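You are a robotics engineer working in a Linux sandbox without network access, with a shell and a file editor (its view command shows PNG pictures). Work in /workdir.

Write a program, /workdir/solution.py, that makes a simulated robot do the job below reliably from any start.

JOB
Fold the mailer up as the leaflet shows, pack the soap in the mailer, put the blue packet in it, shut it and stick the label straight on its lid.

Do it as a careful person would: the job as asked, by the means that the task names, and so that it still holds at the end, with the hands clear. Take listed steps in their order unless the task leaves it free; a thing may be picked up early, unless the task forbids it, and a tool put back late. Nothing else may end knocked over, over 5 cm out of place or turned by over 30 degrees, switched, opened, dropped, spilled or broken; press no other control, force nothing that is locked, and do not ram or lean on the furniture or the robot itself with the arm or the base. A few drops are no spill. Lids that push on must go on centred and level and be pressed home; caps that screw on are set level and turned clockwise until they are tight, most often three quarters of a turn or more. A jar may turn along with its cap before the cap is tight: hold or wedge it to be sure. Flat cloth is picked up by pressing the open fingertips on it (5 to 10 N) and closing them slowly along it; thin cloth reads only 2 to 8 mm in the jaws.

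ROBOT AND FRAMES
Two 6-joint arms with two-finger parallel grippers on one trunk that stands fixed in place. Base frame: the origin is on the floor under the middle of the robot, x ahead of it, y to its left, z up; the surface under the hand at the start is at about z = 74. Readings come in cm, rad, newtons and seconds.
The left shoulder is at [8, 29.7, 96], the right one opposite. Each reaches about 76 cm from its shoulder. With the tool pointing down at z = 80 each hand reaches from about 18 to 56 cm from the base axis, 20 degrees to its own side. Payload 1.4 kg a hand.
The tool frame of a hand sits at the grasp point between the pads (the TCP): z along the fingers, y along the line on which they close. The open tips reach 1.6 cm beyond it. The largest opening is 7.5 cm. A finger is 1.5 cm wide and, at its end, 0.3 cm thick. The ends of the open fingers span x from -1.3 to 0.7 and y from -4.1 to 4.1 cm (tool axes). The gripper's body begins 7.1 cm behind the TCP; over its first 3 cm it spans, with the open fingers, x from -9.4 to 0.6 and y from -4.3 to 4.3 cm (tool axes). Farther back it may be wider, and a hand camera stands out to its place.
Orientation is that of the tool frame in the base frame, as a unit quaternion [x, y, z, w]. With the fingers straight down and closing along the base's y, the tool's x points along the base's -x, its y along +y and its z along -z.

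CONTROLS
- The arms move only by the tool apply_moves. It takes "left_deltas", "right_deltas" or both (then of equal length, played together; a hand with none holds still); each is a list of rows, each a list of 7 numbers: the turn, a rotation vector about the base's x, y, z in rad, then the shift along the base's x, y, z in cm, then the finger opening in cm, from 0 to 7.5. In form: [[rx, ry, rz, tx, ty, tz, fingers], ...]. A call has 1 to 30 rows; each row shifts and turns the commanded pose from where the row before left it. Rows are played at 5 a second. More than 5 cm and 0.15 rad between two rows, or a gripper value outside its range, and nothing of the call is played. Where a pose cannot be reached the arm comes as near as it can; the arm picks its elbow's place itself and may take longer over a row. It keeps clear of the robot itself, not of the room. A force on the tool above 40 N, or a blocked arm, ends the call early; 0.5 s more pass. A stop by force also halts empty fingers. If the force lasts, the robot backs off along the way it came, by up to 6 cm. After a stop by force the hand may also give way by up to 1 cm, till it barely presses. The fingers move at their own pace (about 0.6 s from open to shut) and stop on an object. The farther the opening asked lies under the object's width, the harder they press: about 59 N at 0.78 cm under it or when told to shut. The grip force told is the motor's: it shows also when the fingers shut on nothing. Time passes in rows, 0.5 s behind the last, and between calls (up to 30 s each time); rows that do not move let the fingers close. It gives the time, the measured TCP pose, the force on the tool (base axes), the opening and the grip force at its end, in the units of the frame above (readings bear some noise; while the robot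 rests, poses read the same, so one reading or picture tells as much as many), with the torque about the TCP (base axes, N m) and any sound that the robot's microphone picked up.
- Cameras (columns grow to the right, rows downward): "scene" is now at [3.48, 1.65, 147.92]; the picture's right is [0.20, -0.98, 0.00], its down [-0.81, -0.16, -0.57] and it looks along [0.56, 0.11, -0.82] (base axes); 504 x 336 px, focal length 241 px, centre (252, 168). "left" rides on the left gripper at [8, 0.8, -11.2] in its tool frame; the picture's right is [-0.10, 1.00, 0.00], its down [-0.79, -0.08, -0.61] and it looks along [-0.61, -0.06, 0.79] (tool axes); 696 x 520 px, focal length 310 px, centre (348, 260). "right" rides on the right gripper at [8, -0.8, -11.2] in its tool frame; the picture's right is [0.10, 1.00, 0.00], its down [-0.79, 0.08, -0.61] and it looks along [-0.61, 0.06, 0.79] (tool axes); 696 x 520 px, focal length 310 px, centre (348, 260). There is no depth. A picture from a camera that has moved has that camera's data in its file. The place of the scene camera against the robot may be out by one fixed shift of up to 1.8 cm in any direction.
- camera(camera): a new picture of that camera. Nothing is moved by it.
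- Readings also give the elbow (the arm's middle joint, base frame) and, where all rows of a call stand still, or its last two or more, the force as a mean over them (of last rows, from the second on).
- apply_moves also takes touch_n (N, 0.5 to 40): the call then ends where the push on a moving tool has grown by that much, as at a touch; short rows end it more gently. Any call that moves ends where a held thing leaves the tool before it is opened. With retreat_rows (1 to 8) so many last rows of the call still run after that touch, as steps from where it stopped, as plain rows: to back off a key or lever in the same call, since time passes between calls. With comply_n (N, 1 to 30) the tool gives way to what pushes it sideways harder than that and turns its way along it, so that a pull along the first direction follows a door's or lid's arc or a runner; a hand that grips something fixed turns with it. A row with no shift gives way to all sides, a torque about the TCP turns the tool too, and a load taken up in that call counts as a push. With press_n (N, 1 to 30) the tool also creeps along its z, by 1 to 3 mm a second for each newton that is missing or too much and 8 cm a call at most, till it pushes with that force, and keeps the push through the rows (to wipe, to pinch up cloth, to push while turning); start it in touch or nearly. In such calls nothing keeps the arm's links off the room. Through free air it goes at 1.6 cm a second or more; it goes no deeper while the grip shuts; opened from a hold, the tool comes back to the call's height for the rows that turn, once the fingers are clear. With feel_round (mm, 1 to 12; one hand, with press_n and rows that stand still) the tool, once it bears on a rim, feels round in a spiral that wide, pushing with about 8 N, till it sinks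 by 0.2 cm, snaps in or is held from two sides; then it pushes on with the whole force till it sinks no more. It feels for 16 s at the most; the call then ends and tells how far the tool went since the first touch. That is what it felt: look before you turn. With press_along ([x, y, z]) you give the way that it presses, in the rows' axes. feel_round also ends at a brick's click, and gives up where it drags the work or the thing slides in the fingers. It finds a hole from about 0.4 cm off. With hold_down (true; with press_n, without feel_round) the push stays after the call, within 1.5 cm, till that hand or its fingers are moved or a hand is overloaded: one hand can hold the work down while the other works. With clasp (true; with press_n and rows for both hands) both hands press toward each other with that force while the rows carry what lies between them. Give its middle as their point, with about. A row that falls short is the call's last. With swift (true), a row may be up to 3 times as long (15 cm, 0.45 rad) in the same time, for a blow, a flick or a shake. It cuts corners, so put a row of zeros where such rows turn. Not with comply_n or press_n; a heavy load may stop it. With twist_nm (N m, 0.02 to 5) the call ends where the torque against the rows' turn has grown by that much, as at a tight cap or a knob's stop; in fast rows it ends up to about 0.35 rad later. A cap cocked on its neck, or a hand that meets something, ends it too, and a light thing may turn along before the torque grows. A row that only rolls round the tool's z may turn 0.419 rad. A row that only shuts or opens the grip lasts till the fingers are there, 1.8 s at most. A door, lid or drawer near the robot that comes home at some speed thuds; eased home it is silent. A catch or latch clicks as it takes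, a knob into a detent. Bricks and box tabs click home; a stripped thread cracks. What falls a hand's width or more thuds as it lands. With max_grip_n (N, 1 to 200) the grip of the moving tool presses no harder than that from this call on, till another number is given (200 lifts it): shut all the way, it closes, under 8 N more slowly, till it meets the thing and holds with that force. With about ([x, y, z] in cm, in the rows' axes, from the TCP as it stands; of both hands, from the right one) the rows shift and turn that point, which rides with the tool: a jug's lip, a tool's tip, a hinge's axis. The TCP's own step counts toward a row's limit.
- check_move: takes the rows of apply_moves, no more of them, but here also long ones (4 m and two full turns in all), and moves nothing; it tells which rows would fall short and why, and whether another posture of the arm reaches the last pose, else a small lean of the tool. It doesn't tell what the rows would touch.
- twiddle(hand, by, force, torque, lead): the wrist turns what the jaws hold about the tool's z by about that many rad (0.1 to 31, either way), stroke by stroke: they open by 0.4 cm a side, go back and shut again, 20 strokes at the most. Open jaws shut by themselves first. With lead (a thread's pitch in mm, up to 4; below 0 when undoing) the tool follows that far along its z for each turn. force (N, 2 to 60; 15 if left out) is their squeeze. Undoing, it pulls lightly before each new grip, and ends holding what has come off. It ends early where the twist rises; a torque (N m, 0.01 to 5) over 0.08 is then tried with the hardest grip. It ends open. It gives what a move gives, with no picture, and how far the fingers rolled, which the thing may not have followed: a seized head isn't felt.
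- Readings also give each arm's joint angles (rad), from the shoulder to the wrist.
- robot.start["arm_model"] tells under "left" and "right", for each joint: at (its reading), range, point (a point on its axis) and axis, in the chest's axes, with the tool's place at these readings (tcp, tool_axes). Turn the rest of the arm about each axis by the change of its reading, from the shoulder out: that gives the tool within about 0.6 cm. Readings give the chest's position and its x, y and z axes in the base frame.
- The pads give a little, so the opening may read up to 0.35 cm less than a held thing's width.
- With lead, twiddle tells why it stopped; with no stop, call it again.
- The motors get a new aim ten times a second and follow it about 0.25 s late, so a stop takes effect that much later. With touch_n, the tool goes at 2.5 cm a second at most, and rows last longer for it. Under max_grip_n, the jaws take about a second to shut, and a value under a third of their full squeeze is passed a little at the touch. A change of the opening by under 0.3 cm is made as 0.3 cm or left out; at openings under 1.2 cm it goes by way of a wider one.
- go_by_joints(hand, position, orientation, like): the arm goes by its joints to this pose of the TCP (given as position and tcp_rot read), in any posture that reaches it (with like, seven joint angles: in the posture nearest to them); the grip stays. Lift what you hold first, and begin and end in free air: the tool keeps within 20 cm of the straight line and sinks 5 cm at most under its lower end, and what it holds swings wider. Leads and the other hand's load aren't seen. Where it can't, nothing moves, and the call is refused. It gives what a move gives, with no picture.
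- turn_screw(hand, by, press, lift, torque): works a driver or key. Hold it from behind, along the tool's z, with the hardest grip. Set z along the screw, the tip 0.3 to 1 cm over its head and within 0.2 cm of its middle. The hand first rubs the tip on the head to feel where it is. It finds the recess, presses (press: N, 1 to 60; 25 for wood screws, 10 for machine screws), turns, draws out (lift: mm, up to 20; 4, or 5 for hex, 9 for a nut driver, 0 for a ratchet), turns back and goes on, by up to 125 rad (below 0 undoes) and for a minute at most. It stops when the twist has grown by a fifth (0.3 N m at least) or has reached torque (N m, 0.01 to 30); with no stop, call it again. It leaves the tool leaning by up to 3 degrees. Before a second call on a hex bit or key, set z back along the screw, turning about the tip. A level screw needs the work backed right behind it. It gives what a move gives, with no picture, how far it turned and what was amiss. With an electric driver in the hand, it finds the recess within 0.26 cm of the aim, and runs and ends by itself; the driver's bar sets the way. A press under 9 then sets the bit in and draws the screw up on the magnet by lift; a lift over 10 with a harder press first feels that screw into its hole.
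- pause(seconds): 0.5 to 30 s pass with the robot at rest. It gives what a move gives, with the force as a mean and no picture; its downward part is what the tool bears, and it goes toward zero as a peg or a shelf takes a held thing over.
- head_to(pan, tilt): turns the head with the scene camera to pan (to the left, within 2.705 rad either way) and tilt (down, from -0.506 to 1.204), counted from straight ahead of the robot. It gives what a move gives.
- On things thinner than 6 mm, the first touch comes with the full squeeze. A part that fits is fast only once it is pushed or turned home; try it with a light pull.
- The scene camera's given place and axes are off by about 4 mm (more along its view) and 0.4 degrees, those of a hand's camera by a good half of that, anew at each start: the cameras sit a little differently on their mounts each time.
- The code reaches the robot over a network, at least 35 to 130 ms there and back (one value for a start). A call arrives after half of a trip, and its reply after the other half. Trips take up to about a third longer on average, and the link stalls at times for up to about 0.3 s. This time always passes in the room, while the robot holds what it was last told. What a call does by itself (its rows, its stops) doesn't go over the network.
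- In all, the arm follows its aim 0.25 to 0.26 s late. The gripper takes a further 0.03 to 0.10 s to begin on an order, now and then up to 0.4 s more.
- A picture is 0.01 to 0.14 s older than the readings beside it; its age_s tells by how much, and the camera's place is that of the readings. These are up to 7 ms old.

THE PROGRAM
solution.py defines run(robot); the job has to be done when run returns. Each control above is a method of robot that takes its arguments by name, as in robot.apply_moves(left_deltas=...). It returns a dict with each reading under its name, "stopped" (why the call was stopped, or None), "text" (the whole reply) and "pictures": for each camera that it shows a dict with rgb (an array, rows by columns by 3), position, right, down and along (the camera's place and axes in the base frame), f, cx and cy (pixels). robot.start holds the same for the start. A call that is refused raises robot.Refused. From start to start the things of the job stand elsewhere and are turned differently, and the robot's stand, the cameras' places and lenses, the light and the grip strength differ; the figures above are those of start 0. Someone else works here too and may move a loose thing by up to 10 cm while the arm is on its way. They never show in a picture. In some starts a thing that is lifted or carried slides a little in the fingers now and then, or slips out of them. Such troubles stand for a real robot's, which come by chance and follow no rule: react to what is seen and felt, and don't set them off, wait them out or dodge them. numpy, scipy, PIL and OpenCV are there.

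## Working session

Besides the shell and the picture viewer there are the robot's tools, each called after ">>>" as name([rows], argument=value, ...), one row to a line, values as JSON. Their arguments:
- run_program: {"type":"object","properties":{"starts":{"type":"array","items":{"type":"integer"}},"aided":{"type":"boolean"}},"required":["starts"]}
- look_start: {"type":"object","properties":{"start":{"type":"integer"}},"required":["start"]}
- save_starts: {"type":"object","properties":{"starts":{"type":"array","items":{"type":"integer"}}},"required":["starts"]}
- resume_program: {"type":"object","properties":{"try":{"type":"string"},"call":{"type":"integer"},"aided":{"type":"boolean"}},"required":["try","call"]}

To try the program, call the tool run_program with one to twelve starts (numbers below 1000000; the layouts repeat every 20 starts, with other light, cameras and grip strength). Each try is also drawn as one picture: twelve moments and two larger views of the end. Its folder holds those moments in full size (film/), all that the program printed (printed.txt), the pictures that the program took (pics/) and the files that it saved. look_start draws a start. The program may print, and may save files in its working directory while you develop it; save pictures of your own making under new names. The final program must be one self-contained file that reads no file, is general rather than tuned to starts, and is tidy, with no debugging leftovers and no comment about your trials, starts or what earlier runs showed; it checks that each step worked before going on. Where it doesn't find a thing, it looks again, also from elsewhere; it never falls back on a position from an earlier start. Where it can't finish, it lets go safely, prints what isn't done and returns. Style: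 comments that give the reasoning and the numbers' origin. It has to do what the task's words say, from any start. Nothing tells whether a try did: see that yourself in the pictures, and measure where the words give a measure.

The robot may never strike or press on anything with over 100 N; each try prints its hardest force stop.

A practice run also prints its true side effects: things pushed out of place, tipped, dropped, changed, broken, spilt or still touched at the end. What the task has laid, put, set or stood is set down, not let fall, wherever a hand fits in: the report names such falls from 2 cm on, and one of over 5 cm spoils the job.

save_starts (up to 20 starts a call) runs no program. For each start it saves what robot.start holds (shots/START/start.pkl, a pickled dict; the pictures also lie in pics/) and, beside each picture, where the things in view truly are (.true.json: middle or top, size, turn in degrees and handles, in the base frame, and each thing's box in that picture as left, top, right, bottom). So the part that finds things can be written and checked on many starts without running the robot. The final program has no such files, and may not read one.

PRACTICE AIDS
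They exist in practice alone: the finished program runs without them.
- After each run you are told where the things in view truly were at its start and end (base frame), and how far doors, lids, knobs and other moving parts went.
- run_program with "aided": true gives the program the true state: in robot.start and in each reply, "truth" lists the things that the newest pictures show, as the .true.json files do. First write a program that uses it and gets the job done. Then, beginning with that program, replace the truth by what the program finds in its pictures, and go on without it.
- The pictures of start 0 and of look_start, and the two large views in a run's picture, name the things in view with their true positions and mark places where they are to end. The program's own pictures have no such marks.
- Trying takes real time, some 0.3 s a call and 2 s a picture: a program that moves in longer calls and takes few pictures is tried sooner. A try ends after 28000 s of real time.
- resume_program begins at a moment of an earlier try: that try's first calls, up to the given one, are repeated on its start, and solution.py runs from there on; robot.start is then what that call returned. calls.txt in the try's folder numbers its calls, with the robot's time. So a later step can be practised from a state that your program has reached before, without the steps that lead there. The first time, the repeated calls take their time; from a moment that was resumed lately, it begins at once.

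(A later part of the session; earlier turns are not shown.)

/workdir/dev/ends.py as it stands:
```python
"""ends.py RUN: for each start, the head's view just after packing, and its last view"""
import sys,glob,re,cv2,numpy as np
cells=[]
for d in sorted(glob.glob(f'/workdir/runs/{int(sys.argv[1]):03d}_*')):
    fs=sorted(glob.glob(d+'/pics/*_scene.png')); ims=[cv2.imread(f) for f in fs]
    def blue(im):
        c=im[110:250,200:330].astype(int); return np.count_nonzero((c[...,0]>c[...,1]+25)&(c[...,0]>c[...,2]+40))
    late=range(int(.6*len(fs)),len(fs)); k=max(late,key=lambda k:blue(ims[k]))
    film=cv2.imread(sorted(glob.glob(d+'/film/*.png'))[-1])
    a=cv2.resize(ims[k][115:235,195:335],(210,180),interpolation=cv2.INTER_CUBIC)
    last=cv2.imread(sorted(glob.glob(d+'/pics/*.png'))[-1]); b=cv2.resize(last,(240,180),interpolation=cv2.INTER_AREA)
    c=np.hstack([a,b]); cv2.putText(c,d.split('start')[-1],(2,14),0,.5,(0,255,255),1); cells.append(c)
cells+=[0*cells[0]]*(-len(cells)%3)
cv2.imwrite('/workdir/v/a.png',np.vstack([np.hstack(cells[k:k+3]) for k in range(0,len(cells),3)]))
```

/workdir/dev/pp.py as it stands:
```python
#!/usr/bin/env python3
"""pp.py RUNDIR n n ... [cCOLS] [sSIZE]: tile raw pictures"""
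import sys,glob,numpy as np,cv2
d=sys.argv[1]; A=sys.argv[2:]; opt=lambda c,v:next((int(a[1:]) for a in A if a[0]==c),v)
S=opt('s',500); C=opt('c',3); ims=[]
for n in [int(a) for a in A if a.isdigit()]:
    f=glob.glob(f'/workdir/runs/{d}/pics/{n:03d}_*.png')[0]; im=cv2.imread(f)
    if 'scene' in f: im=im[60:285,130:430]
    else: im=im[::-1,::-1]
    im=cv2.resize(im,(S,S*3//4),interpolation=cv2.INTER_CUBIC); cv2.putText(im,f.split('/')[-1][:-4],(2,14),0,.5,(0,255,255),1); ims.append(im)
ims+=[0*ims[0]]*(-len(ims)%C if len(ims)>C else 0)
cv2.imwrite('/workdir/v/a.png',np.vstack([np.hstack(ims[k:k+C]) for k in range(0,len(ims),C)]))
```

View /workdir/v/a.png

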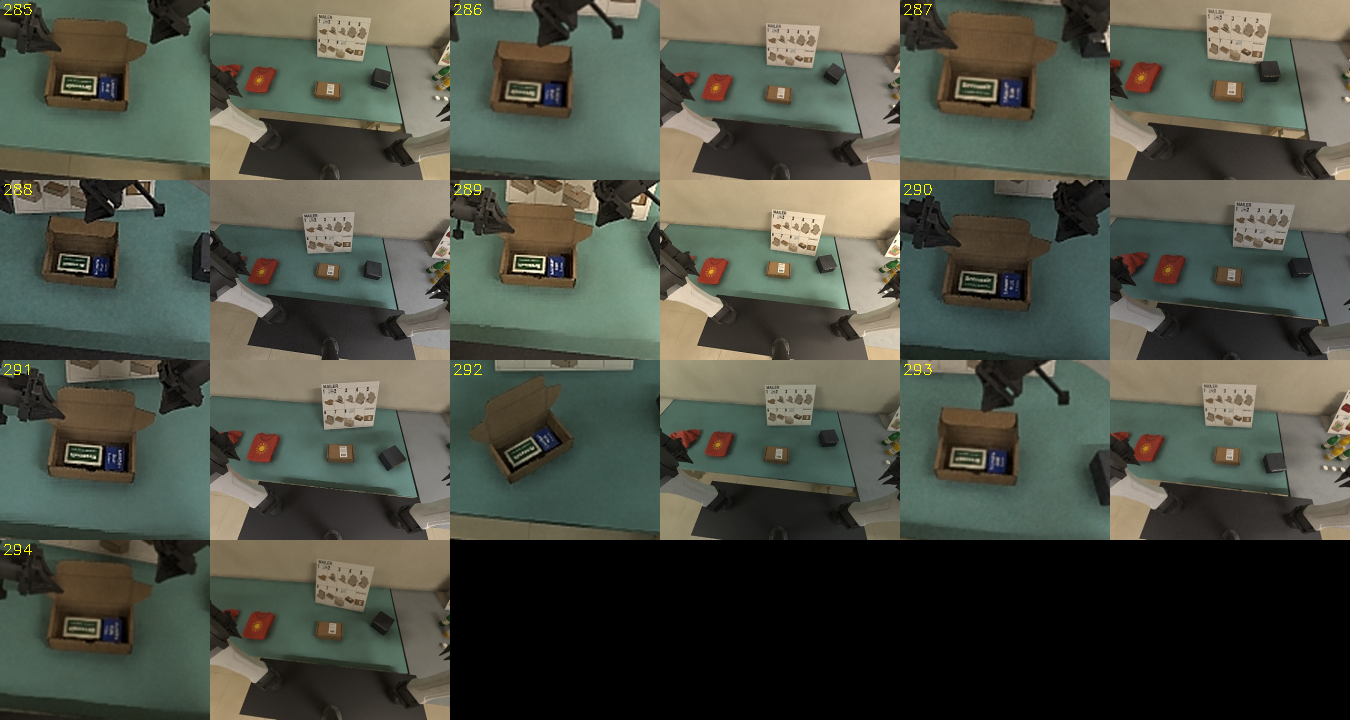

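>>> run_program(starts=[295,296,297,298,299,300,301,302,303,304])

```text
start 295: the program ran to its end; ended at 1042 s after 599 calls; force stops 0; side effects: none; picture: runs/118_start295/film.png
truly, at the start (base frame, cm): mailer middle [32.3, -1.2, 74.1], turned -81.0 degrees; soap middle [47.5, 18.2, 74.9], turned -152.0 degrees; mailer inside top [32.7, -1.1, 74.3], turned -81.0 degrees; blue packet middle [36.8, 23.0, 74.8], turned 12.0 degrees; label middle [42.2, -24.4, 81.5], turned -114.0 degrees; mailer left wall top middle [29.8, 13.6, 74.1], turned to -0.0 degrees (shut 90.0, open 0.0); mailer left inner wall middle [29.3, 16.5, 74.1], turned to -0.0 degrees (shut 90.0, open 0.0); mailer left outer wall middle [30.3, 10.7, 74.1], turned to -0.0 degrees (shut 90.0, open 0.0); mailer right front ear middle [26.6, -13.5, 74.1], turned to -0.0 degrees (shut 90.0, open 0.0); mailer left back ear middle [38.0, 11.2, 74.1], turned to 0.0 degrees (shut 90.0, open 0.0); mailer front wall middle [24.6, -2.4, 74.1], turned to 0.0 degrees (shut 90.0, open 0.0); mailer left front ear middle [22.9, 8.7, 74.1], turned to -0.0 degrees (shut 90.0, open 0.0); mailer right outer wall middle [34.2, -13.0, 74.1], turned to -0.0 degrees (shut 90.0, open 0.0); mailer right wall top middle [34.7, -15.9, 74.1], turned to -0.0 degrees (shut 90.0, open 0.0); mailer right inner wall middle [35.2, -18.8, 74.1], turned to 0.0 degrees (shut 90.0, open 0.0); mailer left lid wing middle [45.9, 11.4, 74.1], turned to 0.0 degrees (shut 90.0, open 0.0)
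truly, at the end (base frame, cm): label middle [40.5, 4.1, 79.4], turned -90.0 degrees; folded red t-shirt middle [36.9, 60.5, 77.1], turned -89.0 degrees; folded red t-shirt middle [37.2, 60.9, 75.0], turned -91.0 degrees; bottle cap middle [33.7, -75.5, 75.1], turned 90.0 degrees; refill bottle middle [42.7, -81.5, 80.9], turned 4.0 degrees; label feeder middle [46.3, -26.2, 77.7], turned -114.0 degrees; mailer left wall top middle [40.4, 15.0, 79.5], turned to 80.7 degrees (shut 90.0, open 0.0); refill bottle middle [51.2, -81.5, 80.9], turned 51.0 degrees
truly, parts that move: mailer left wall top turns from 90 (shut) to 0 (open) degrees: -0 at the start, -0 to 99.4 on the way, 80.7 at the end; mailer left inner wall turns from 90 (shut) to 0 (open) degrees: -0 at the start, -0 to 108.7 on the way, 98.5 at the end; mailer left outer wall turns from 90 (shut) to 0 (open) degrees: -0 at the start, -0 to 90.5 on the way, 89.5 at the end; mailer right front ear turns from 90 (shut) to 0 (open) degrees: -0 at the start, -11.3 to 138.6 on the way, 89.4 at the end; mailer left back ear turns from 90 (shut) to 0 (open) degrees: 0 at the start, -1.2 to 130.5 on the way, 89.5 at the end; mailer front wall turns from 90 (shut) to 0 (open) degrees: 0 at the start, 0 to 141.8 on the way, 89.3 at the end; mailer left front ear turns from 90 (shut) to 0 (open) degrees: -0 at the start, -11.3 to 136.2 on the way, 89.4 at the end; mailer right outer wall turns from 90 (shut) to 0 (open) degrees: -0 at the start, -0 to 90.5 on the way, 89.5 at the end
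The label lies 0.1 cm from its place, turned by 0.5 degrees.
The mailer is folded, packed, shut and labelled.

start 296: the program ran to its end; ended at 1119 s after 623 calls; force stops 1, the hardest at 61 N; side effects: none; picture: runs/118_start296/film.png
truly, at the start (base frame, cm): mailer middle [40.5, -1.2, 74.1], turned 103.0 degrees; soap middle [33.6, 25.2, 74.9], turned 144.0 degrees; mailer inside top [40.1, -1.3, 74.3], turned 103.0 degrees; blue packet middle [44.3, 38.5, 74.8], turned 23.0 degrees; label middle [31.6, -42.2, 81.5], turned -96.0 degrees; mailer right inner wall middle [36.5, 16.2, 74.1], turned to 0.0 degrees (shut 90.0, open 0.0); mailer left back ear middle [35.5, -13.9, 74.1], turned to 0.0 degrees (shut 90.0, open 0.0); mailer left lid wing middle [27.6, -14.5, 74.1], turned to 0.0 degrees (shut 90.0, open 0.0); mailer right wall top middle [37.1, 13.4, 74.1], turned to -0.0 degrees (shut 90.0, open 0.0); mailer back wall middle [32.9, -3.0, 74.1], turned to -0.0 degrees (shut 90.0, open 0.0); mailer lid middle [25.4, -4.7, 74.1], turned to -0.0 degrees (shut 90.0, open 0.0); mailer right outer wall middle [37.8, 10.5, 74.1], turned to -0.0 degrees (shut 90.0, open 0.0); mailer left outer wall middle [43.2, -12.9, 74.1], turned to -0.0 degrees (shut 90.0, open 0.0); mailer right back ear middle [30.5, 8.0, 74.1], turned to 0.0 degrees (shut 90.0, open 0.0); mailer left wall top middle [43.9, -15.8, 74.1], turned to -0.0 degrees (shut 90.0, open 0.0); mailer right front ear middle [45.4, 11.5, 74.1], turned to -0.0 degrees (shut 90.0, open 0.0)
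truly, at the end (base frame, cm): label middle [40.9, 3.6, 79.4], turned -93.0 degrees; label feeder middle [36.1, -42.7, 77.7], turned -96.0 degrees; folded red t-shirt middle [41.9, 55.5, 77.1], turned -89.0 degrees; folded red t-shirt middle [42.2, 55.9, 75.0], turned -91.0 degrees; bottle cap middle [38.7, -80.5, 75.1], turned 90.0 degrees; mailer left wall top middle [40.9, 14.5, 79.5], turned to 80.3 degrees (shut 90.0, open 0.0)
truly, parts that move: mailer right inner wall turns from 90 (shut) to 0 (open) degrees: 0 at the start, -0.1 to 102.1 on the way, 97.4 at the end; mailer left back ear turns from 90 (shut) to 0 (open) degrees: 0 at the start, -1.1 to 136.3 on the way, 89.5 at the end; mailer left lid wing turns from 90 (shut) to 0 (open) degrees: 0 at the start, 0 to 138 on the way, 88.8 at the end; mailer right wall top turns from 90 (shut) to 0 (open) degrees: -0 at the start, -0.2 to 98.2 on the way, 81.7 at the end; mailer back wall turns from 90 (shut) to 0 (open) degrees: -0 at the start, -0 to 91.5 on the way, 91.2 at the end; mailer lid turns from 90 (shut) to 0 (open) degrees: -0 at the start, -4.6 to 91.5 on the way, 91.5 at the end; mailer right outer wall turns from 90 (shut) to 0 (open) degrees: -0 at the start, -0 to 90.5 on the way, 89.5 at the end; mailer left outer wall turns from 90 (shut) to 0 (open) degrees: -0 at the start, -0 to 90.5 on the way, 89.5 at the end
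Trouble in laying the label on the lid: the right hand was stopped.
Trouble in laying the label on the lid: the label stayed on the feeder.
The label lies 0.1 cm from its place, turned by 1.0 degrees.
The mailer is folded, packed, shut and labelled.

start 297: the program ran to its end; ended at 1121 s after 621 calls; force stops 0; side effects: none; picture: runs/118_start297/film.png
truly, at the start (base frame, cm): mailer middle [29.0, 12.2, 74.1], turned -71.0 degrees; soap middle [48.9, 42.1, 74.9], turned -27.0 degrees; mailer inside top [29.4, 12.4, 74.3], turned -71.0 degrees; blue packet middle [38.9, 35.6, 74.8], turned -82.0 degrees; label middle [36.7, -18.1, 81.5], turned -58.0 degrees; mailer right front ear middle [25.4, -0.8, 74.1], turned to -0.0 degrees (shut 90.0, open 0.0); mailer right outer wall middle [32.9, 0.9, 74.1], turned to -0.0 degrees (shut 90.0, open 0.0); mailer right wall top middle [33.8, -1.9, 74.1], turned to -0.0 degrees (shut 90.0, open 0.0); mailer right inner wall middle [34.8, -4.7, 74.1], turned to 0.0 degrees (shut 90.0, open 0.0); mailer front wall middle [21.7, 9.8, 74.1], turned to 0.0 degrees (shut 90.0, open 0.0); mailer right back ear middle [39.9, 4.1, 74.1], turned to 0.0 degrees (shut 90.0, open 0.0); mailer left lid wing middle [40.5, 26.8, 74.1], turned to 0.0 degrees (shut 90.0, open 0.0); mailer left back ear middle [32.7, 25.3, 74.1], turned to 0.0 degrees (shut 90.0, open 0.0); mailer left inner wall middle [23.3, 29.2, 74.1], turned to -0.0 degrees (shut 90.0, open 0.0); label feeder middle [40.6, -15.7, 77.7], turned -58.0 degrees; mailer left wall top middle [24.2, 26.4, 74.1], turned to -0.0 degrees (shut 90.0, open 0.0)
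truly, at the end (base frame, cm): label middle [38.6, 7.7, 79.4], turned -91.0 degrees; bottle cap middle [33.7, -65.5, 75.1], turned 90.0 degrees; folded red t-shirt middle [36.9, 70.5, 77.1], turned -89.0 degrees; folded red t-shirt middle [37.2, 70.9, 75.0], turned -91.0 degrees; refill bottle middle [42.7, -71.5, 80.9], turned 4.0 degrees; refill bottle middle [51.2, -71.5, 80.9], turned 51.0 degrees; refill bottle middle [42.7, -80.0, 80.9], turned -90.0 degrees; mailer left wall top middle [38.8, 18.8, 79.5], turned to 79.8 degrees (shut 90.0, open 0.0); mailer left outer wall middle [38.8, 19.2, 76.8], turned to 89.6 degrees (shut 90.0, open 0.0); mailer left inner wall middle [38.8, 18.4, 77.0], turned to 99.3 degrees (shut 90.0, open 0.0); mailer left lid wing middle [38.9, 18.0, 77.3], turned to 88.8 degrees (shut 90.0, open 0.0); refill bottle middle [51.2, -80.0, 80.9], turned -43.0 degrees; label feeder middle [40.6, -15.7, 77.7], turned -58.0 degrees
truly, parts that move: mailer right front ear turns from 90 (shut) to 0 (open) degrees: -0 at the start, -12.2 to 144.4 on the way, 89.4 at the end; mailer right outer wall turns from 90 (shut) to 0 (open) degrees: -0 at the start, -0 to 90.5 on the way, 89.5 at the end; mailer right wall top turns from 90 (shut) to 0 (open) degrees: -0 at the start, -0.3 to 98.2 on the way, 82.5 at the end; mailer right inner wall turns from 90 (shut) to 0 (open) degrees: 0 at the start, 0 to 99.7 on the way, 96.6 at the end; mailer front wall turns from 90 (shut) to 0 (open) degrees: 0 at the start, 0 to 142.2 on the way, 89.2 at the end; mailer right back ear turns from 90 (shut) to 0 (open) degrees: 0 at the start, -8 to 142.8 on the way, 89.4 at the end; mailer left lid wing turns from 90 (shut) to 0 (open) degrees: 0 at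 the start, 0 to 141.6 on the way, 88.8 at the end; mailer left back ear turns from 90 (shut) to 0 (open) degrees: 0 at the start, -1.1 to 138.7 on the way, 89.5 at the end
Trouble in packing the soap: the soap slipped out of the fingers.
Trouble in laying the label on the lid: no room for the right hand.
Trouble in laying the label on the lid: no room for the right hand.
The label lies 0.4 cm from its place, turned by 1.0 degrees.
The mailer is folded, packed, shut and labelled.

start 298: the program ran to its end; ended at 1021 s after 581 calls; force stops 0; side effects: none; picture: runs/118_start298/film.png
truly, at the start (base frame, cm): mailer middle [35.2, -0.6, 74.1], turned -115.0 degrees; soap middle [28.8, 42.2, 74.9], turned 43.0 degrees; mailer inside top [35.5, -0.8, 74.3], turned -115.0 degrees; blue packet middle [44.0, 26.9, 74.8], turned 45.0 degrees; label middle [40.4, -26.1, 81.5], turned -108.0 degrees; mailer right outer wall middle [30.0, -11.5, 74.1], turned to -0.0 degrees (shut 90.0, open 0.0); mailer left front ear middle [33.1, 12.8, 74.1], turned to -0.0 degrees (shut 90.0, open 0.0); mailer right wall top middle [28.7, -14.2, 74.1], turned to -0.0 degrees (shut 90.0, open 0.0); mailer right back ear middle [37.3, -14.1, 74.1], turned to 0.0 degrees (shut 90.0, open 0.0); mailer left inner wall middle [42.8, 15.5, 74.1], turned to -0.0 degrees (shut 90.0, open 0.0); mailer right front ear middle [23.4, -7.5, 74.1], turned to -0.0 degrees (shut 90.0, open 0.0); mailer left wall top middle [41.6, 12.9, 74.1], turned to -0.0 degrees (shut 90.0, open 0.0); mailer right inner wall middle [27.5, -16.8, 74.1], turned to 0.0 degrees (shut 90.0, open 0.0); mailer left outer wall middle [40.3, 10.2, 74.1], turned to -0.0 degrees (shut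 90.0, open 0.0); mailer back wall middle [42.2, -4.0, 74.1], turned to -0.0 degrees (shut 90.0, open 0.0); mailer front wall middle [28.1, 2.7, 74.1], turned to 0.0 degrees (shut 90.0, open 0.0)
truly, at the end (base frame, cm): label middle [39.7, 4.4, 79.4], turned -90.0 degrees; folded red t-shirt middle [36.9, 65.5, 77.1], turned -89.0 degrees; folded red t-shirt middle [37.2, 65.9, 75.0], turned -91.0 degrees; bottle cap middle [33.7, -70.5, 75.1], turned 90.0 degrees; refill bottle middle [42.7, -76.5, 80.9], turned 4.0 degrees; label feeder middle [44.7, -27.5, 77.7], turned -108.0 degrees; refill bottle middle [51.2, -76.5, 80.9], turned 51.0 degrees; refill bottle middle [42.7, -85.0, 80.9], turned -90.0 degrees; mailer left wall top middle [39.7, 15.3, 79.5], turned to 82.1 degrees (shut 90.0, open 0.0); mailer left outer wall middle [39.7, 15.6, 76.8], turned to 89.5 degrees (shut 90.0, open 0.0)
truly, parts that move: mailer right outer wall turns from 90 (shut) to 0 (open) degrees: -0 at the start, -0 to 90.5 on the way, 89.5 at the end; mailer left front ear turns from 90 (shut) to 0 (open) degrees: -0 at the start, -12.5 to 142.8 on the way, 89.4 at the end; mailer right wall top turns from 90 (shut) to 0 (open) degrees: -0 at the start, -0.3 to 98.3 on the way, 82.3 at the end; mailer right back ear turns from 90 (shut) to 0 (open) degrees: 0 at the start, -7.8 to 137.4 on the way, 89.5 at the end; mailer left inner wall turns from 90 (shut) to 0 (open) degrees: -0 at the start, -0 to 109.5 on the way, 97.1 at the end; mailer right front ear turns from 90 (shut) to 0 (open) degrees: -0 at the start, -12.5 to 138.7 on the way, 89.4 at the end; mailer left wall top turns from 90 (shut) to 0 (open) degrees: -0 at the start, -0 to 99.4 on the way, 82.1 at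 the end; mailer right inner wall turns from 90 (shut) to 0 (open) degrees: 0 at the start, -0.1 to 106.5 on the way, 96.8 at the end
The label lies 0.3 cm from its place, turned by 0.5 degrees.
The mailer is folded, packed, shut and labelled.

start 299: the program ran to its end; ended at 1180 s after 647 calls; force stops 0; side effects: none; picture: runs/118_start299/film.png
truly, at the start (base frame, cm): mailer middle [37.3, -0.4, 74.1], turned -142.0 degrees; soap middle [53.5, 24.1, 74.9], turned 136.0 degrees; mailer inside top [37.6, -0.7, 74.3], turned -142.0 degrees; blue packet middle [31.6, 21.1, 74.8], turned 125.0 degrees; label middle [33.5, -31.4, 81.5], turned -70.0 degrees; mailer right back ear middle [33.1, -13.3, 74.1], turned to 0.0 degrees (shut 90.0, open 0.0); mailer right outer wall middle [27.8, -7.7, 74.1], turned to -0.0 degrees (shut 90.0, open 0.0); mailer right wall top middle [25.5, -9.5, 74.1], turned to -0.0 degrees (shut 90.0, open 0.0); mailer right inner wall middle [23.2, -11.3, 74.1], turned to 0.0 degrees (shut 90.0, open 0.0); mailer right lid wing middle [38.8, -18.8, 74.1], turned to 0.0 degrees (shut 90.0, open 0.0); mailer back wall middle [42.1, -6.5, 74.1], turned to -0.0 degrees (shut 90.0, open 0.0); mailer right front ear middle [23.8, -1.1, 74.1], turned to -0.0 degrees (shut 90.0, open 0.0); label feeder middle [37.8, -29.9, 77.7], turned -70.0 degrees; mailer front wall middle [32.6, 5.8, 74.1], turned to 0.0 degrees (shut 90.0, open 0.0); mailer lid middle [46.8, -12.6, 74.1], turned to -0.0 degrees (shut 90.0, open 0.0); mailer left front ear middle [41.5, 12.6, 74.1], turned to -0.0 degrees (shut 90.0, open 0.0)
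truly, at the end (base frame, cm): label middle [41.2, 3.4, 79.4], turned -90.0 degrees; folded red t-shirt middle [41.9, 60.5, 77.1], turned -89.0 degrees; folded red t-shirt middle [42.2, 60.9, 75.0], turned -91.0 degrees; label feeder middle [37.8, -29.9, 77.7], turned -70.0 degrees; bottle cap middle [38.7, -75.5, 75.1], turned 90.0 degrees; refill bottle middle [47.7, -81.5, 80.9], turned 4.0 degrees; mailer left wall top middle [41.1, 14.3, 79.5], turned to 80.3 degrees (shut 90.0, open 0.0); mailer left outer wall middle [41.1, 14.7, 76.8], turned to 89.5 degrees (shut 90.0, open 0.0)
truly, parts that move: mailer right back ear turns from 90 (shut) to 0 (open) degrees: 0 at the start, -8.3 to 138 on the way, 89.5 at the end; mailer right outer wall turns from 90 (shut) to 0 (open) degrees: -0 at the start, -0 to 90.5 on the way, 89.5 at the end; mailer right wall top turns from 90 (shut) to 0 (open) degrees: -0 at the start, -0.2 to 95.6 on the way, 81.1 at the end; mailer right inner wall turns from 90 (shut) to 0 (open) degrees: 0 at the start, 0 to 106.2 on the way, 98 at the end; mailer right lid wing turns from 90 (shut) to 0 (open) degrees: 0 at the start, 0 to 146.5 on the way, 88.8 at the end; mailer back wall turns from 90 (shut) to 0 (open) degrees: -0 at the start, -0 to 91.5 on the way, 91.2 at the end; mailer right front ear turns from 90 (shut) to 0 (open) degrees: -0 at the start, -11.5 to 142.6 on the way, 89.4 at the end; mailer front wall turns from 90 (shut) to 0 (open) degrees: 0 at the start, 0 to 141.9 on the way, 89.3 at the end
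Trouble in laying the label on the lid: the label stayed on the feeder.
Trouble in laying the label on the lid: the label stayed on the feeder.
The label lies 0.1 cm from its place, turned by 0.0 degrees.
The mailer is folded, packed, shut and labelled.

start 300: the program ran to its end; ended at 961 s after 568 calls; force stops 0; side effects: none; picture: runs/118_start300/film.png
truly, at the start (base frame, cm): mailer middle [51.2, 6.9, 74.1], turned 37.0 degrees; soap middle [44.0, 39.7, 74.9], turned 64.0 degrees; mailer inside top [51.0, 7.2, 74.3], turned 37.0 degrees; blue packet middle [59.2, 44.9, 74.8], turned 0.0 degrees; label middle [54.5, -24.5, 81.5], turned -110.0 degrees; mailer left inner wall middle [36.8, -3.8, 74.1], turned to -0.0 degrees (shut 90.0, open 0.0); mailer left wall top middle [39.2, -2.1, 74.1], turned to -0.0 degrees (shut 90.0, open 0.0); mailer left back ear middle [37.6, 6.3, 74.1], turned to 0.0 degrees (shut 90.0, open 0.0); mailer left outer wall middle [41.6, -0.3, 74.1], turned to -0.0 degrees (shut 90.0, open 0.0); mailer left lid wing middle [33.8, 13.3, 74.1], turned to 0.0 degrees (shut 90.0, open 0.0); mailer left front ear middle [46.8, -6.0, 74.1], turned to -0.0 degrees (shut 90.0, open 0.0); mailer back wall middle [46.5, 13.1, 74.1], turned to -0.0 degrees (shut 90.0, open 0.0); mailer lid middle [42.0, 19.3, 74.1], turned to -0.0 degrees (shut 90.0, open 0.0); mailer front wall middle [55.8, 0.6, 74.1], turned to 0.0 degrees (shut 90.0, open 0.0); mailer tuck flap middle [37.7, 25.1, 74.1], turned to -0.0 degrees (shut 90.0, open 0.0); folded red t-shirt middle [46.9, 65.5, 77.1], turned -89.0 degrees
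truly, at the end (base frame, cm): label middle [41.2, 3.8, 79.4], turned -90.0 degrees; folded red t-shirt middle [46.9, 65.5, 77.1], turned -89.0 degrees; bottle cap middle [43.7, -70.5, 75.1], turned 90.0 degrees; folded red t-shirt middle [47.2, 66.0, 75.0], turned -91.0 degrees; refill bottle middle [52.7, -76.5, 80.9], turned 4.0 degrees; mailer left wall top middle [41.1, 14.5, 79.5], turned to 79.8 degrees (shut 90.0, open 0.0)
truly, parts that move: mailer left inner wall turns from 90 (shut) to 0 (open) degrees: -0 at the start, -0 to 108.9 on the way, 99.3 at the end; mailer left wall top turns from 90 (shut) to 0 (open) degrees: -0 at the start, -0 to 99.2 on the way, 79.8 at the end; mailer left back ear turns from 90 (shut) to 0 (open) degrees: 0 at the start, -1.1 to 137.3 on the way, 89.5 at the end; mailer left outer wall turns from 90 (shut) to 0 (open) degrees: -0 at the start, -0 to 90.5 on the way, 89.6 at the end; mailer left lid wing turns from 90 (shut) to 0 (open) degrees: 0 at the start, 0 to 137.1 on the way, 88.8 at the end; mailer left front ear turns from 90 (shut) to 0 (open) degrees: -0 at the start, -9.5 to 146.2 on the way, 89.4 at the end; mailer back wall turns from 90 (shut) to 0 (open) degrees: -0 at the start, -0 to 91.4 on the way, 91.2 at the end; mailer lid turns from 90 (shut) to 0 (open) degrees: -0 at the start, -3.2 to 91.5 on the way, 91.4 at the end
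The label lies 0.1 cm from its place, turned by 0.5 degrees.
The mailer is folded, packed, shut and labelled.

start 301: the program ran to its end; ended at 1073 s after 605 calls; force stops 0; side effects: none; picture: runs/118_start301/film.png
truly, at the start (base frame, cm): mailer middle [39.9, 10.6, 74.1], turned 81.0 degrees; soap middle [35.4, 48.8, 74.9], turned 86.0 degrees; mailer inside top [39.5, 10.7, 74.3], turned 81.0 degrees; blue packet middle [31.9, 33.8, 74.8], turned 36.0 degrees; label middle [34.0, -24.0, 81.5], turned -110.0 degrees; mailer left back ear middle [30.5, 0.7, 74.1], turned to 0.0 degrees (shut 90.0, open 0.0); mailer left lid wing middle [23.0, 3.1, 74.1], turned to 0.0 degrees (shut 90.0, open 0.0); mailer left wall top middle [37.5, -4.2, 74.1], turned to -0.0 degrees (shut 90.0, open 0.0); mailer left outer wall middle [38.0, -1.2, 74.1], turned to -0.0 degrees (shut 90.0, open 0.0); mailer left inner wall middle [37.1, -7.0, 74.1], turned to -0.0 degrees (shut 90.0, open 0.0); mailer back wall middle [32.1, 11.8, 74.1], turned to -0.0 degrees (shut 90.0, open 0.0); mailer lid middle [24.6, 13.0, 74.1], turned to -0.0 degrees (shut 90.0, open 0.0); mailer right lid wing middle [26.1, 23.0, 74.1], turned to 0.0 degrees (shut 90.0, open 0.0); mailer right back ear middle [34.1, 22.9, 74.1], turned to 0.0 degrees (shut 90.0, open 0.0); mailer tuck flap middle [17.4, 14.2, 74.1], turned to -0.0 degrees (shut 90.0, open 0.0); mailer left front ear middle [45.7, -1.7, 74.1], turned to -0.0 degrees (shut 90.0, open 0.0)
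truly, at the end (base frame, cm): label middle [41.0, 4.0, 79.4], turned -90.0 degrees; bottle cap middle [33.7, -65.5, 75.1], turned 90.0 degrees; folded red t-shirt middle [36.9, 70.5, 77.1], turned -89.0 degrees; folded red t-shirt middle [37.2, 71.0, 75.0], turned -91.0 degrees; refill bottle middle [42.7, -71.5, 80.9], turned 4.0 degrees; label feeder middle [38.3, -25.5, 77.7], turned -110.0 degrees; refill bottle middle [42.7, -80.0, 80.9], turned -90.0 degrees; refill bottle middle [51.2, -71.5, 80.9], turned 51.0 degrees; refill bottle middle [51.2, -80.0, 80.9], turned -43.0 degrees; mailer left wall top middle [40.9, 14.8, 79.5], turned to 79.9 degrees (shut 90.0, open 0.0); mailer left outer wall middle [40.9, 15.1, 76.8], turned to 89.6 degrees (shut 90.0, open 0.0); mailer left inner wall middle [40.9, 14.4, 77.0], turned to 99.2 degrees (shut 90.0, open 0.0)
truly, parts that move: mailer left back ear turns from 90 (shut) to 0 (open) degrees: 0 at the start, -1.1 to 140.4 on the way, 89.5 at the end; mailer left lid wing turns from 90 (shut) to 0 (open) degrees: 0 at the start, 0 to 141.8 on the way, 88.8 at the end; mailer left wall top turns from 90 (shut) to 0 (open) degrees: -0 at the start, -0 to 99.1 on the way, 79.9 at the end; mailer left outer wall turns from 90 (shut) to 0 (open) degrees: -0 at the start, -0 to 90.5 on the way, 89.6 at the end; mailer left inner wall turns from 90 (shut) to 0 (open) degrees: -0 at the start, -0 to 110.4 on the way, 99.2 at the end; mailer back wall turns from 90 (shut) to 0 (open) degrees: -0 at the start, -0 to 91.5 on the way, 91.2 at the end; mailer lid turns from 90 (shut) to 0 (open) degrees: -0 at the start, -3.5 to 91.5 on the way, 91.4 at the end; mailer right lid wing turns from 90 (shut) to 0 (open)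 degrees: 0 at the start, 0 to 142.7 on the way, 88.8 at the end
The label lies 0.2 cm from its place, turned by 0.5 degrees.
The mailer is folded, packed, shut and labelled.

start 302: the program ran to its end; ended at 949 s after 590 calls; force stops 0; side effects: none; picture: runs/118_start302/film.png
truly, at the start (base frame, cm): mailer middle [33.8, 5.0, 74.1], turned -72.0 degrees; soap middle [30.9, 49.6, 74.9], turned 72.0 degrees; mailer inside top [34.2, 5.1, 74.3], turned -72.0 degrees; blue packet middle [49.9, 28.8, 74.8], turned -59.0 degrees; label middle [52.3, -25.3, 81.5], turned -88.0 degrees; mailer left inner wall middle [28.3, 22.0, 74.1], turned to -0.0 degrees (shut 90.0, open 0.0); mailer left wall top middle [29.2, 19.3, 74.1], turned to -0.0 degrees (shut 90.0, open 0.0); mailer left outer wall middle [30.1, 16.4, 74.1], turned to -0.0 degrees (shut 90.0, open 0.0); mailer left back ear middle [37.6, 18.1, 74.1], turned to 0.0 degrees (shut 90.0, open 0.0); mailer front wall middle [26.4, 2.6, 74.1], turned to 0.0 degrees (shut 90.0, open 0.0); mailer right front ear middle [30.0, -8.0, 74.1], turned to -0.0 degrees (shut 90.0, open 0.0); mailer left front ear middle [23.1, 13.3, 74.1], turned to -0.0 degrees (shut 90.0, open 0.0); mailer left lid wing middle [45.4, 19.4, 74.1], turned to 0.0 degrees (shut 90.0, open 0.0); mailer right outer wall middle [37.6, -6.4, 74.1], turned to -0.0 degrees (shut 90.0, open 0.0); mailer right wall top middle [38.5, -9.2, 74.1], turned to -0.0 degrees (shut 90.0, open 0.0); mailer back wall middle [41.3, 7.4, 74.1], turned to -0.0 degrees (shut 90.0, open 0.0)
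truly, at the end (base frame, cm): label middle [38.9, 4.2, 79.4], turned -90.0 degrees; bottle cap middle [38.7, -65.5, 75.1], turned 90.0 degrees; folded red t-shirt middle [41.9, 70.5, 77.1], turned -89.0 degrees; folded red t-shirt middle [42.2, 71.0, 75.0], turned -91.0 degrees; refill bottle middle [47.7, -71.5, 80.9], turned 4.0 degrees; refill bottle middle [47.7, -80.0, 80.9], turned -90.0 degrees; refill bottle middle [56.2, -71.5, 80.9], turned 51.0 degrees; mailer left wall top middle [38.4, 14.9, 79.5], turned to 80.1 degrees (shut 90.0, open 0.0)
truly, parts that move: mailer left inner wall turns from 90 (shut) to 0 (open) degrees: -0 at the start, -0 to 109.5 on the way, 99 at the end; mailer left wall top turns from 90 (shut) to 0 (open) degrees: -0 at the start, -0 to 99.4 on the way, 80.1 at the end; mailer left outer wall turns from 90 (shut) to 0 (open) degrees: -0 at the start, -0 to 90.5 on the way, 89.6 at the end; mailer left back ear turns from 90 (shut) to 0 (open) degrees: 0 at the start, -1.1 to 138.9 on the way, 89.5 at the end; mailer front wall turns from 90 (shut) to 0 (open) degrees: 0 at the start, 0 to 142.6 on the way, 89.3 at the end; mailer right front ear turns from 90 (shut) to 0 (open) degrees: -0 at the start, -13 to 142.6 on the way, 89.4 at the end; mailer left front ear turns from 90 (shut) to 0 (open) degrees: -0 at the start, -13 to 141.7 on the way, 89.4 at the end; mailer left lid wing turns from 90 (shut) to 0 (open) degrees: 0 at the start, 0 to 142.4 on the way, 88.8 at the end
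Trouble in packing the soap: the soap slipped out of the fingers.
The label lies 0.3 cm from its place, turned by 0.5 degrees.
The mailer is folded, packed, shut and labelled.

start 303: the program ran to its end; ended at 1014 s after 608 calls; force stops 0; side effects: none; picture: runs/118_start303/film.png
truly, at the start (base frame, cm): mailer middle [37.1, 0.1, 74.1], turned -84.0 degrees; soap middle [57.1, 25.3, 74.9], turned -99.0 degrees; mailer inside top [37.5, 0.1, 74.3], turned -84.0 degrees; blue packet middle [35.8, 36.7, 74.8], turned -66.0 degrees; label middle [54.3, -26.1, 81.5], turned -86.0 degrees; mailer left inner wall middle [35.2, 17.9, 74.1], turned to -0.0 degrees (shut 90.0, open 0.0); mailer left wall top middle [35.5, 15.0, 74.1], turned to -0.0 degrees (shut 90.0, open 0.0); mailer left outer wall middle [35.8, 12.0, 74.1], turned to -0.0 degrees (shut 90.0, open 0.0); mailer left front ear middle [28.3, 10.4, 74.1], turned to -0.0 degrees (shut 90.0, open 0.0); mailer left back ear middle [43.5, 12.1, 74.1], turned to 0.0 degrees (shut 90.0, open 0.0); mailer right front ear middle [30.6, -11.9, 74.1], turned to -0.0 degrees (shut 90.0, open 0.0); mailer left lid wing middle [51.4, 11.8, 74.1], turned to 0.0 degrees (shut 90.0, open 0.0); mailer front wall middle [29.3, -0.7, 74.1], turned to 0.0 degrees (shut 90.0, open 0.0); mailer back wall middle [44.8, 0.9, 74.1], turned to -0.0 degrees (shut 90.0, open 0.0); mailer right outer wall middle [38.3, -11.8, 74.1], turned to -0.0 degrees (shut 90.0, open 0.0); mailer right wall top middle [38.7, -14.8, 74.1], turned to -0.0 degrees (shut 90.0, open 0.0)
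truly, at the end (base frame, cm): label middle [39.9, 4.3, 79.4], turned -91.0 degrees; folded red t-shirt middle [41.9, 55.5, 77.1], turned -89.0 degrees; folded red t-shirt middle [42.2, 55.9, 75.0], turned -91.0 degrees; bottle cap middle [38.7, -80.5, 75.1], turned 90.0 degrees; mailer left wall top middle [39.8, 15.0, 79.5], turned to 80.7 degrees (shut 90.0, open 0.0); mailer left outer wall middle [39.8, 15.4, 76.8], turned to 89.5 degrees (shut 90.0, open 0.0)
truly, parts that move: mailer left inner wall turns from 90 (shut) to 0 (open) degrees: -0 at the start, -0 to 111 on the way, 98.4 at the end; mailer left wall top turns from 90 (shut) to 0 (open) degrees: -0 at the start, -0 to 99.4 on the way, 80.7 at the end; mailer left outer wall turns from 90 (shut) to 0 (open) degrees: -0 at the start, -0 to 90.5 on the way, 89.5 at the end; mailer left front ear turns from 90 (shut) to 0 (open) degrees: -0 at the start, -12.8 to 143 on the way, 89.4 at the end; mailer left back ear turns from 90 (shut) to 0 (open) degrees: 0 at the start, -1.2 to 135.6 on the way, 89.5 at the end; mailer right front ear turns from 90 (shut) to 0 (open) degrees: -0 at the start, -12.8 to 140.8 on the way, 89.4 at the end; mailer left lid wing turns from 90 (shut) to 0 (open) degrees: 0 at the start, 0 to 136.6 on the way, 88.8 at the end; mailer front wall turns from 90 (shut) to 0 (open) degrees: 0 at the start, 0 to 142.5 on the way, 89.3 at the end
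Trouble in packing the blue packet: the packet slipped out of the fingers.
Trouble in packing the blue packet: the packet slipped out of the fingers.
The label lies 0.1 cm from its place, turned by 0.5 degrees.
The mailer is folded, packed, shut and labelled.

start 304: the program ran to its end; ended at 925 s after 563 calls; force stops 0; side effects: none; picture: runs/118_start304/film.png
truly, at the start (base frame, cm): mailer middle [41.8, 13.7, 74.1], turned -76.0 degrees; soap middle [52.6, 47.2, 74.9], turned 104.0 degrees; mailer inside top [42.2, 13.8, 74.3], turned -76.0 degrees; blue packet middle [52.7, 35.8, 74.8], turned -166.0 degrees; label middle [41.9, -21.0, 81.5], turned -69.0 degrees; mailer left inner wall middle [37.6, 31.1, 74.1], turned to -0.0 degrees (shut 90.0, open 0.0); mailer left wall top middle [38.3, 28.3, 74.1], turned to -0.0 degrees (shut 90.0, open 0.0); mailer right front ear middle [37.0, 1.0, 74.1], turned to -0.0 degrees (shut 90.0, open 0.0); mailer left outer wall middle [39.0, 25.4, 74.1], turned to -0.0 degrees (shut 90.0, open 0.0); mailer left front ear middle [31.7, 22.9, 74.1], turned to -0.0 degrees (shut 90.0, open 0.0); mailer front wall middle [34.2, 11.9, 74.1], turned to 0.0 degrees (shut 90.0, open 0.0); mailer left back ear middle [46.6, 26.5, 74.1], turned to 0.0 degrees (shut 90.0, open 0.0); mailer right outer wall middle [44.6, 2.1, 74.1], turned to -0.0 degrees (shut 90.0, open 0.0); mailer right wall top middle [45.3, -0.8, 74.1], turned to -0.0 degrees (shut 90.0, open 0.0); mailer right inner wall middle [46.0, -3.6, 74.1], turned to 0.0 degrees (shut 90.0, open 0.0); label feeder middle [46.1, -19.3, 77.7], turned -69.0 degrees
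truly, at the end (base frame, cm): label middle [40.0, 3.1, 79.4], turned -89.0 degrees; bottle cap middle [43.7, -65.5, 75.1], turned 90.0 degrees; folded red t-shirt middle [46.9, 70.5, 77.1], turned -89.0 degrees; folded red t-shirt middle [47.2, 71.0, 75.0], turned -91.0 degrees; refill bottle middle [52.7, -71.5, 80.9], turned 4.0 degrees; mailer left wall top middle [39.7, 14.2, 79.5], turned to 80.8 degrees (shut 90.0, open 0.0); mailer left outer wall middle [39.7, 14.5, 76.8], turned to 89.5 degrees (shut 90.0, open 0.0)
truly, parts that move: mailer left inner wall turns from 90 (shut) to 0 (open) degrees: -0 at the start, -0 to 109.6 on the way, 98.3 at the end; mailer left wall top turns from 90 (shut) to 0 (open) degrees: -0 at the start, -0 to 99.4 on the way, 80.8 at the end; mailer right front ear turns from 90 (shut) to 0 (open) degrees: -0 at the start, -10 to 144.3 on the way, 89.4 at the end; mailer left outer wall turns from 90 (shut) to 0 (open) degrees: -0 at the start, -0 to 90.5 on the way, 89.5 at the end; mailer left front ear turns from 90 (shut) to 0 (open) degrees: -0 at the start, -10 to 147.1 on the way, 89.4 at the end; mailer front wall turns from 90 (shut) to 0 (open) degrees: 0 at the start, 0 to 141.2 on the way, 89.3 at the end; mailer left back ear turns from 90 (shut) to 0 (open) degrees: 0 at the start, -1.2 to 135.9 on the way, 89.5 at the end; mailer right outer wall turns from 90 (shut) to 0 (open) degrees: -0 at the start, -0 to 90.5 on the way, 89.5 at the end
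The label lies 0.2 cm from its place, turned by 1.0 degrees.
The mailer is folded, packed, shut and labelled.
```

```bash
cd /workdir && python3 dev/ends.py 118
```

```text
(no output)
```

View /workdir/v/a.png

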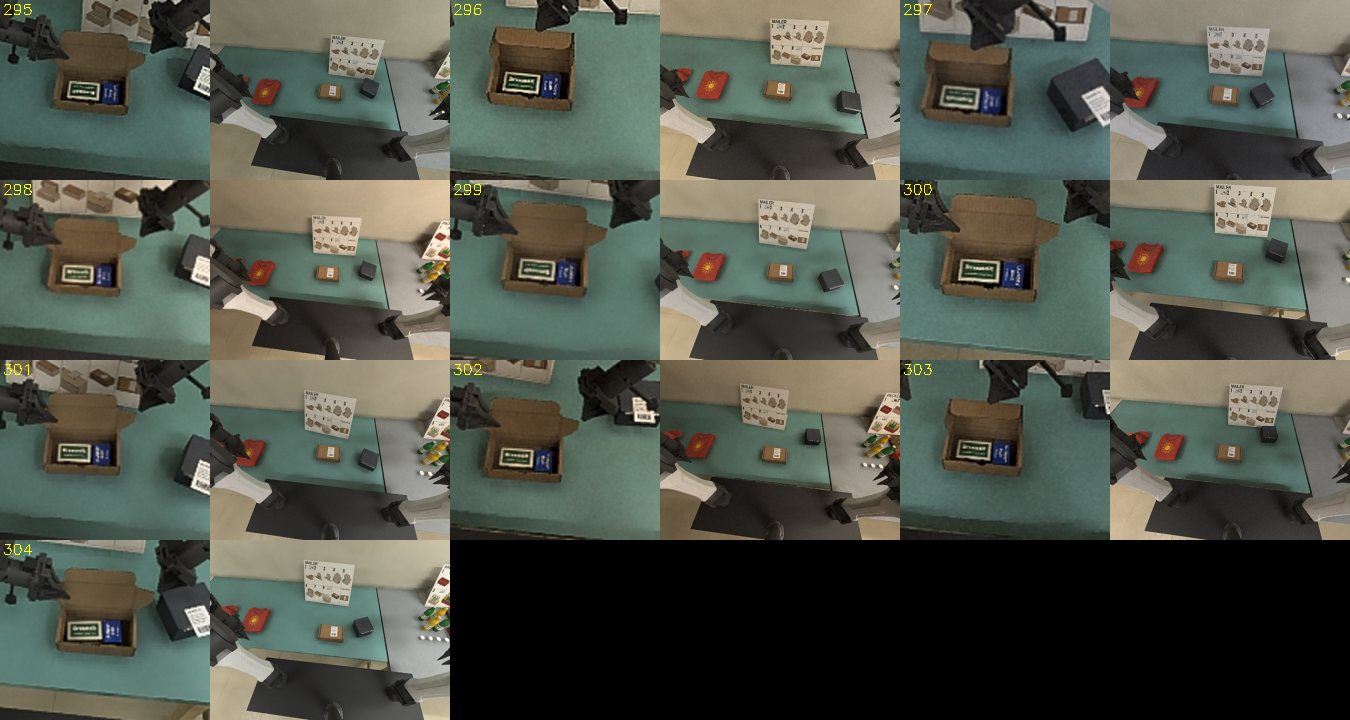

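```bash
cd /workdir && sed -n '/^def lower_finger/,/^def press_label/p' dev/lib/g_pack.py; ls runs/118_start296/pics | grep png | tail -42 | tr '\n' ' '; tail -92 runs/118_start296/calls.txt | awk '{printf "%s:%s:%s ",$1,$2,substr($4,1,1)}'
```

```text
def lower_finger(rig):
    """The finger that the wrist's range lets pass under the label, as the feeder is turned."""
    x, y, _ = at(inv(rig.blocks["feeder"].frame), rig.right.foot)
    return 1 if np.degrees(np.arctan2(-x, -y)) > 28 else -1


def peel_label(rig):
    """Take the label off the feeder by the end that juts out. Returns the grip."""
    right, height = rig.right, SIZES["feeder"][2]
    look_for(rig, "feeder")
    lid = rig.mailer.frame @ ON_LID
    label = rig.blocks["feeder"].frame @ inv(FEEDER_FROM_LABEL)
    for _ in range(4):
        options = {}
        for skew, slope in product(range(-15, 46, 10), range(45, 76, 5)):
            grip = LabelGrip(lower_finger(rig), lower_finger(rig) * skew)
            hook, _, peel = grip.peeling(slope)
            options[grip, slope] = (0.03 * abs(slope - 60) + 0.02 * abs(skew - 15),
                                    placed(label @ shift(z=height), right, [hook[0], peel[-1]])
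                                    + placed(lid, right, grip.laying()))
        way = rig.choose(right, options.values())
        grip, slope = next(key for key in options if options[key][1] is way)
        rig.travel(right, shift(z=2) @ way[0][0], 4)
        before, label = label, find_label(rig.look(right), label, height)
        if label is None:
            raise Failed("the label is not on the feeder")
        rig.blocks["feeder"].frame = label @ FEEDER_FROM_LABEL
        if alike(before, label, 0.3, 2):
            break
    right.anchor = label @ shift(z=height)
    hook, pinch, peel = grip.peeling(slope)
    rig.move(right, hook, 3)
    rig.move(right, pinch, 5, max_grip_n=30)
    rig.move(right, peel, 3)
    right.load = at(inv(grip.raised(0, 0)[0]), rectangle(LABEL))
    return grip


def label_slip(rig, grip):
    """How the label lies in the right hand, against how it should, as the left hand's camera sees it."""
    left, right = rig.arms
    held, level = shift(y=HELD - LABEL[1] / 2), shift(z=TABLE)
    plane = right.here @ inv(grip.raised(0, 0)[0]) @ held @ rx(-DROOP) @ inv(held)
    options = []
    for yaw, lean, pitch in product(range(-180, 180, 20), (-20, 0, 20), (0, 15, 30)):
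        R = pose(hand(0, 0, 0, yaw, lean, pitch)[0][:3, :3], (0, 0, 0))
        sight = at(R, [-0.26, 0, 0.97])         # well clear of the fingers
        options.append((5 * sight @ plane[:3, 2] + 5, [(looking(left, R, plane[:3, 3] - 22 * sight), 0)]))
    rig.travel(left, *rig.choose(left, options, beside=[(right.here, 0)])[0])
    view = rig.look(left)
    view.camera = level @ inv(plane) @ view.camera
    seen = find_label(view, level, 0)
    if seen is None and find_feeder(rig.overview()) is not None:
        rig.label_grip, right.load = None, NO_LOAD
        raise Failed("the label stayed on the feeder")
    # A look from the other arm is good to about 0.3 cm and 0.8 degrees; a slip has to be three times that.
    return np.eye(4) if seen is None or alike(seen, level, 0.9, 2.4) else inv(level) @ seen


def lay_label(rig):
    """Lay the label down from its far end. It clings to the right hand unless the left one pins it."""
    left, right = rig.arms
    if rig.label_grip is None:
        if label_on_lid(rig) is not None:
            return
        rig.label_grip = peel_label(rig)
    grip = rig.label_grip
    way = grip.laying()
    rig.travel(right, *placed(rig.mailer.frame @ ON_LID, right, way)[0], speed=12)
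    slip = label_slip(rig, grip)
    label = rig.see().frame @ ON_LID
    right.anchor = label @ inv(slip)
    rig.travel(right, *placed(right.anchor, right, way)[0], speed=12)
    *pins, (waiting, _) = rig.choose(left, [
        (0.03 * np.hypot(lean, pitch - 12), [moved(P, hand(0, y, 0, yaw, lean, pitch, 0, TOE))
                                             for P, y in ((label, 2.8), (label, 1), (shift(0, 5, 5) @ label, 2.8))])
        for yaw, lean, pitch in product(range(-180, 180, 20), range(-30, 31, 15), (12, 25, 38, 50))],
        beside=placed(label, right, way[1:]))
    rig.travel(left, waiting, 0)
    rig.label_grip, right.load = None, NO_LOAD
    rig.move(right, way[:2] + [grip.raised(angle) for angle in (29, 22, 15, 8)], 2.5)
    for T, _ in pins:
        rig.follow({left: [(shift(z=0.8) @ left.here, 0), (shift(z=0.8) @ T, 0)]})
        rig.feel(left, shift(z=-1.2) @ T, 8, 2)
    rig.press(left, 11)
    rig.move(right, [(None, 1), (None, 2), STAY])
    rig.move(right, way[3:], 3)
    right.anchor = None
    rig.lift_off(left, 1.5)
    rig.go(left, waiting)


def label_on_lid(rig):
    """The label's pose on the shut lid, or None."""
    for arm in rig.arms:
        rig.rest(arm)
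    wanted = rig.see().frame @ ON_LID
    seen = find_label(rig.overview(), wanted, LID_TOP)
    return seen @ shift(z=LID_TOP) if seen is not None and alike(seen, wanted, 5, 45) else None


def press_label(rig):
510_right.png 516_scene.png 517_left.png 518_right.png 519_scene.png 520_left.png 521_right.png 524_scene.png 525_left.png 526_scene.png 527_left.png 543_scene.png 544_left.png 546_scene.png 547_scene.png 548_scene.png 550_right.png 552_right.png 558_scene.png 559_scene.png 560_scene.png 562_right.png 564_right.png 572_left.png 573_scene.png 579_scene.png 580_scene.png 581_scene.png 583_right.png 585_right.png 592_left.png 593_scene.png 594_left.png 595_right.png 618_scene.png 619_left.png 621_scene.png 622_scene.png 651_scene.png 652_left.png 654_scene.png 655_scene.png 532:942.1:c 533:945.5:a 534:947.7:a 535:951.8:a 536:958.6:a 537:959.8:a 538:966.7:a 539:968.1:a 540:968.2:c 541:968.5:c 542:970.0:a 543:973.6:a 544:980.4:a 545:981.8:a 546:988.0:a 547:988.1:c 548:988.4:c 549:988.6:c 550:995.1:a 551:995.2:c 552:996.3:a 553:996.4:c 554:999.8:a 555:1002.0:a 556:1006.1:a 557:1012.9:a 558:1014.3:a 559:1019.0:a 560:1019.2:c 561:1019.4:c 562:1019.6:c 563:1019.8:c 564:1021.0:a 565:1023.9:a 566:1027.5:a 567:1029.1:a 568:1030.9:a 569:1032.3:a 570:1033.4:a 571:1034.4:a 572:1036.2:a 573:1037.5:a 574:1038.5:a 575:1039.5:a 576:1040.6:a 577:1041.6:a 578:1042.6:a 579:1043.7:a 580:1044.9:a 581:1047.9:a 582:1048.7:a 583:1050.2:a 584:1057.0:a 585:1059.3:a 586:1059.4:c 587:1059.6:c 588:1066.1:a 589:1066.2:c 590:1066.5:c 591:1073.4:a 592:1076.1:a 593:1077.5:a 594:1079.2:a 595:1080.5:a 596:1081.7:a 597:1083.2:a 598:1084.4:a 599:1085.4:a 600:1087.0:a 601:1088.2:a 602:1089.3:a 603:1091.0:a 604:1092.1:a 605:1093.1:a 606:1094.8:a 607:1096.1:a 608:1097.1:a 609:1098.9:a 610:1100.2:a 611:1101.2:a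 612:1103.0:a 613:1104.2:a 614:1105.4:a 615:1107.1:a 616:1108.4:a 617:1109.5:a 618:1111.9:a 619:1112.0:c 620:1112.2:c 621:1118.5:a 622:1118.7:c 623:1119.0:c 
```

```bash
cd /workdir && sed -n '/^class LabelGrip/,/^def lower_finger/p' dev/lib/g_pack.py; sed -n 519,532p runs/118_start296/calls.txt | tr '\n' ';'; python3 dev/pp.py 118_start296 550 552 558 562 564 583 c3 s420
```

```text
class LabelGrip:
    """The right hand's grip on the label's near end, in the label's frame.

    finger is the one that goes underneath, and skew turns the hand in the label's plane.
    """

    def __init__(self, finger, skew):
        self.finger, self.skew = finger, skew

    def pose(self, y, z, slope, gap):
        """The lower fingertip at y, z from the near end, with the hand pointing down by slope."""
        return moved(shift(0, y - LABEL[1] / 2, z) @ rx(-slope) @ rz(self.skew),
                     hand(0, 0, 0, -90 * self.finger, 90 * self.finger, 0, gap, 0, self.finger))

    def raised(self, angle, slope=LAY_SLOPE, gap=0, radius=LABEL[1] - HELD):
        """The grip with the label raised by angle about its far end."""
        return self.pose(LABEL[1] - radius * np.cos(np.radians(angle)), radius * np.sin(np.radians(angle)), slope, gap)

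    def peeling(self, slope):
        """The ways by which the lower finger hooks the free end, the fingers shut, and the label peels off."""
        # With the lower fingertip 1.1 cm under the label, the upper one stays 0.7 cm over the feeder.
        ahead, gap = 1.1 / np.tan(np.radians(slope)), max(1.8 / np.cos(np.radians(slope)), 4)
        hook = (ahead - 2.5, 0), (ahead - 1, -1.1), (ahead + 0.1, -1.1), (HELD, 0)
        return ([self.pose(y, z, slope, gap) for y, z in hook],
                [self.pose(HELD, 0.2, slope, max(less, 0)) for less in np.arange(gap - 1, -4, -1)],
                [self.raised(angle, slope, 0, radius)
                 for angle, radius in ((14, 6.1), (29, 6.1), (43, 6.2), (52, 6.6), (54, 10))])

    def laying(self):
        """The hand over the lid, with the label's far end down, with all of it down, and drawn away."""
        return [moved(shift(z=2.5), self.raised(LAY_SLOPE)), self.raised(LAY_SLOPE), self.raised(8, gap=2),
                self.raised(5, gap=2, radius=9), self.raised(24, gap=2, radius=12)]


def lower_finger(rig):
519 916.0 s apply_moves;520 916.1 s camera;521 919.5 s apply_moves;522 921.9 s apply_moves;523 923.0 s apply_moves;524 926.7 s apply_moves;525 933.0 s apply_moves;526 933.2 s camera;527 933.5 s camera;528 933.7 s camera;529 940.4 s apply_moves;530 940.5 s camera;531 942.0 s apply_moves;532 942.1 s camera;
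```

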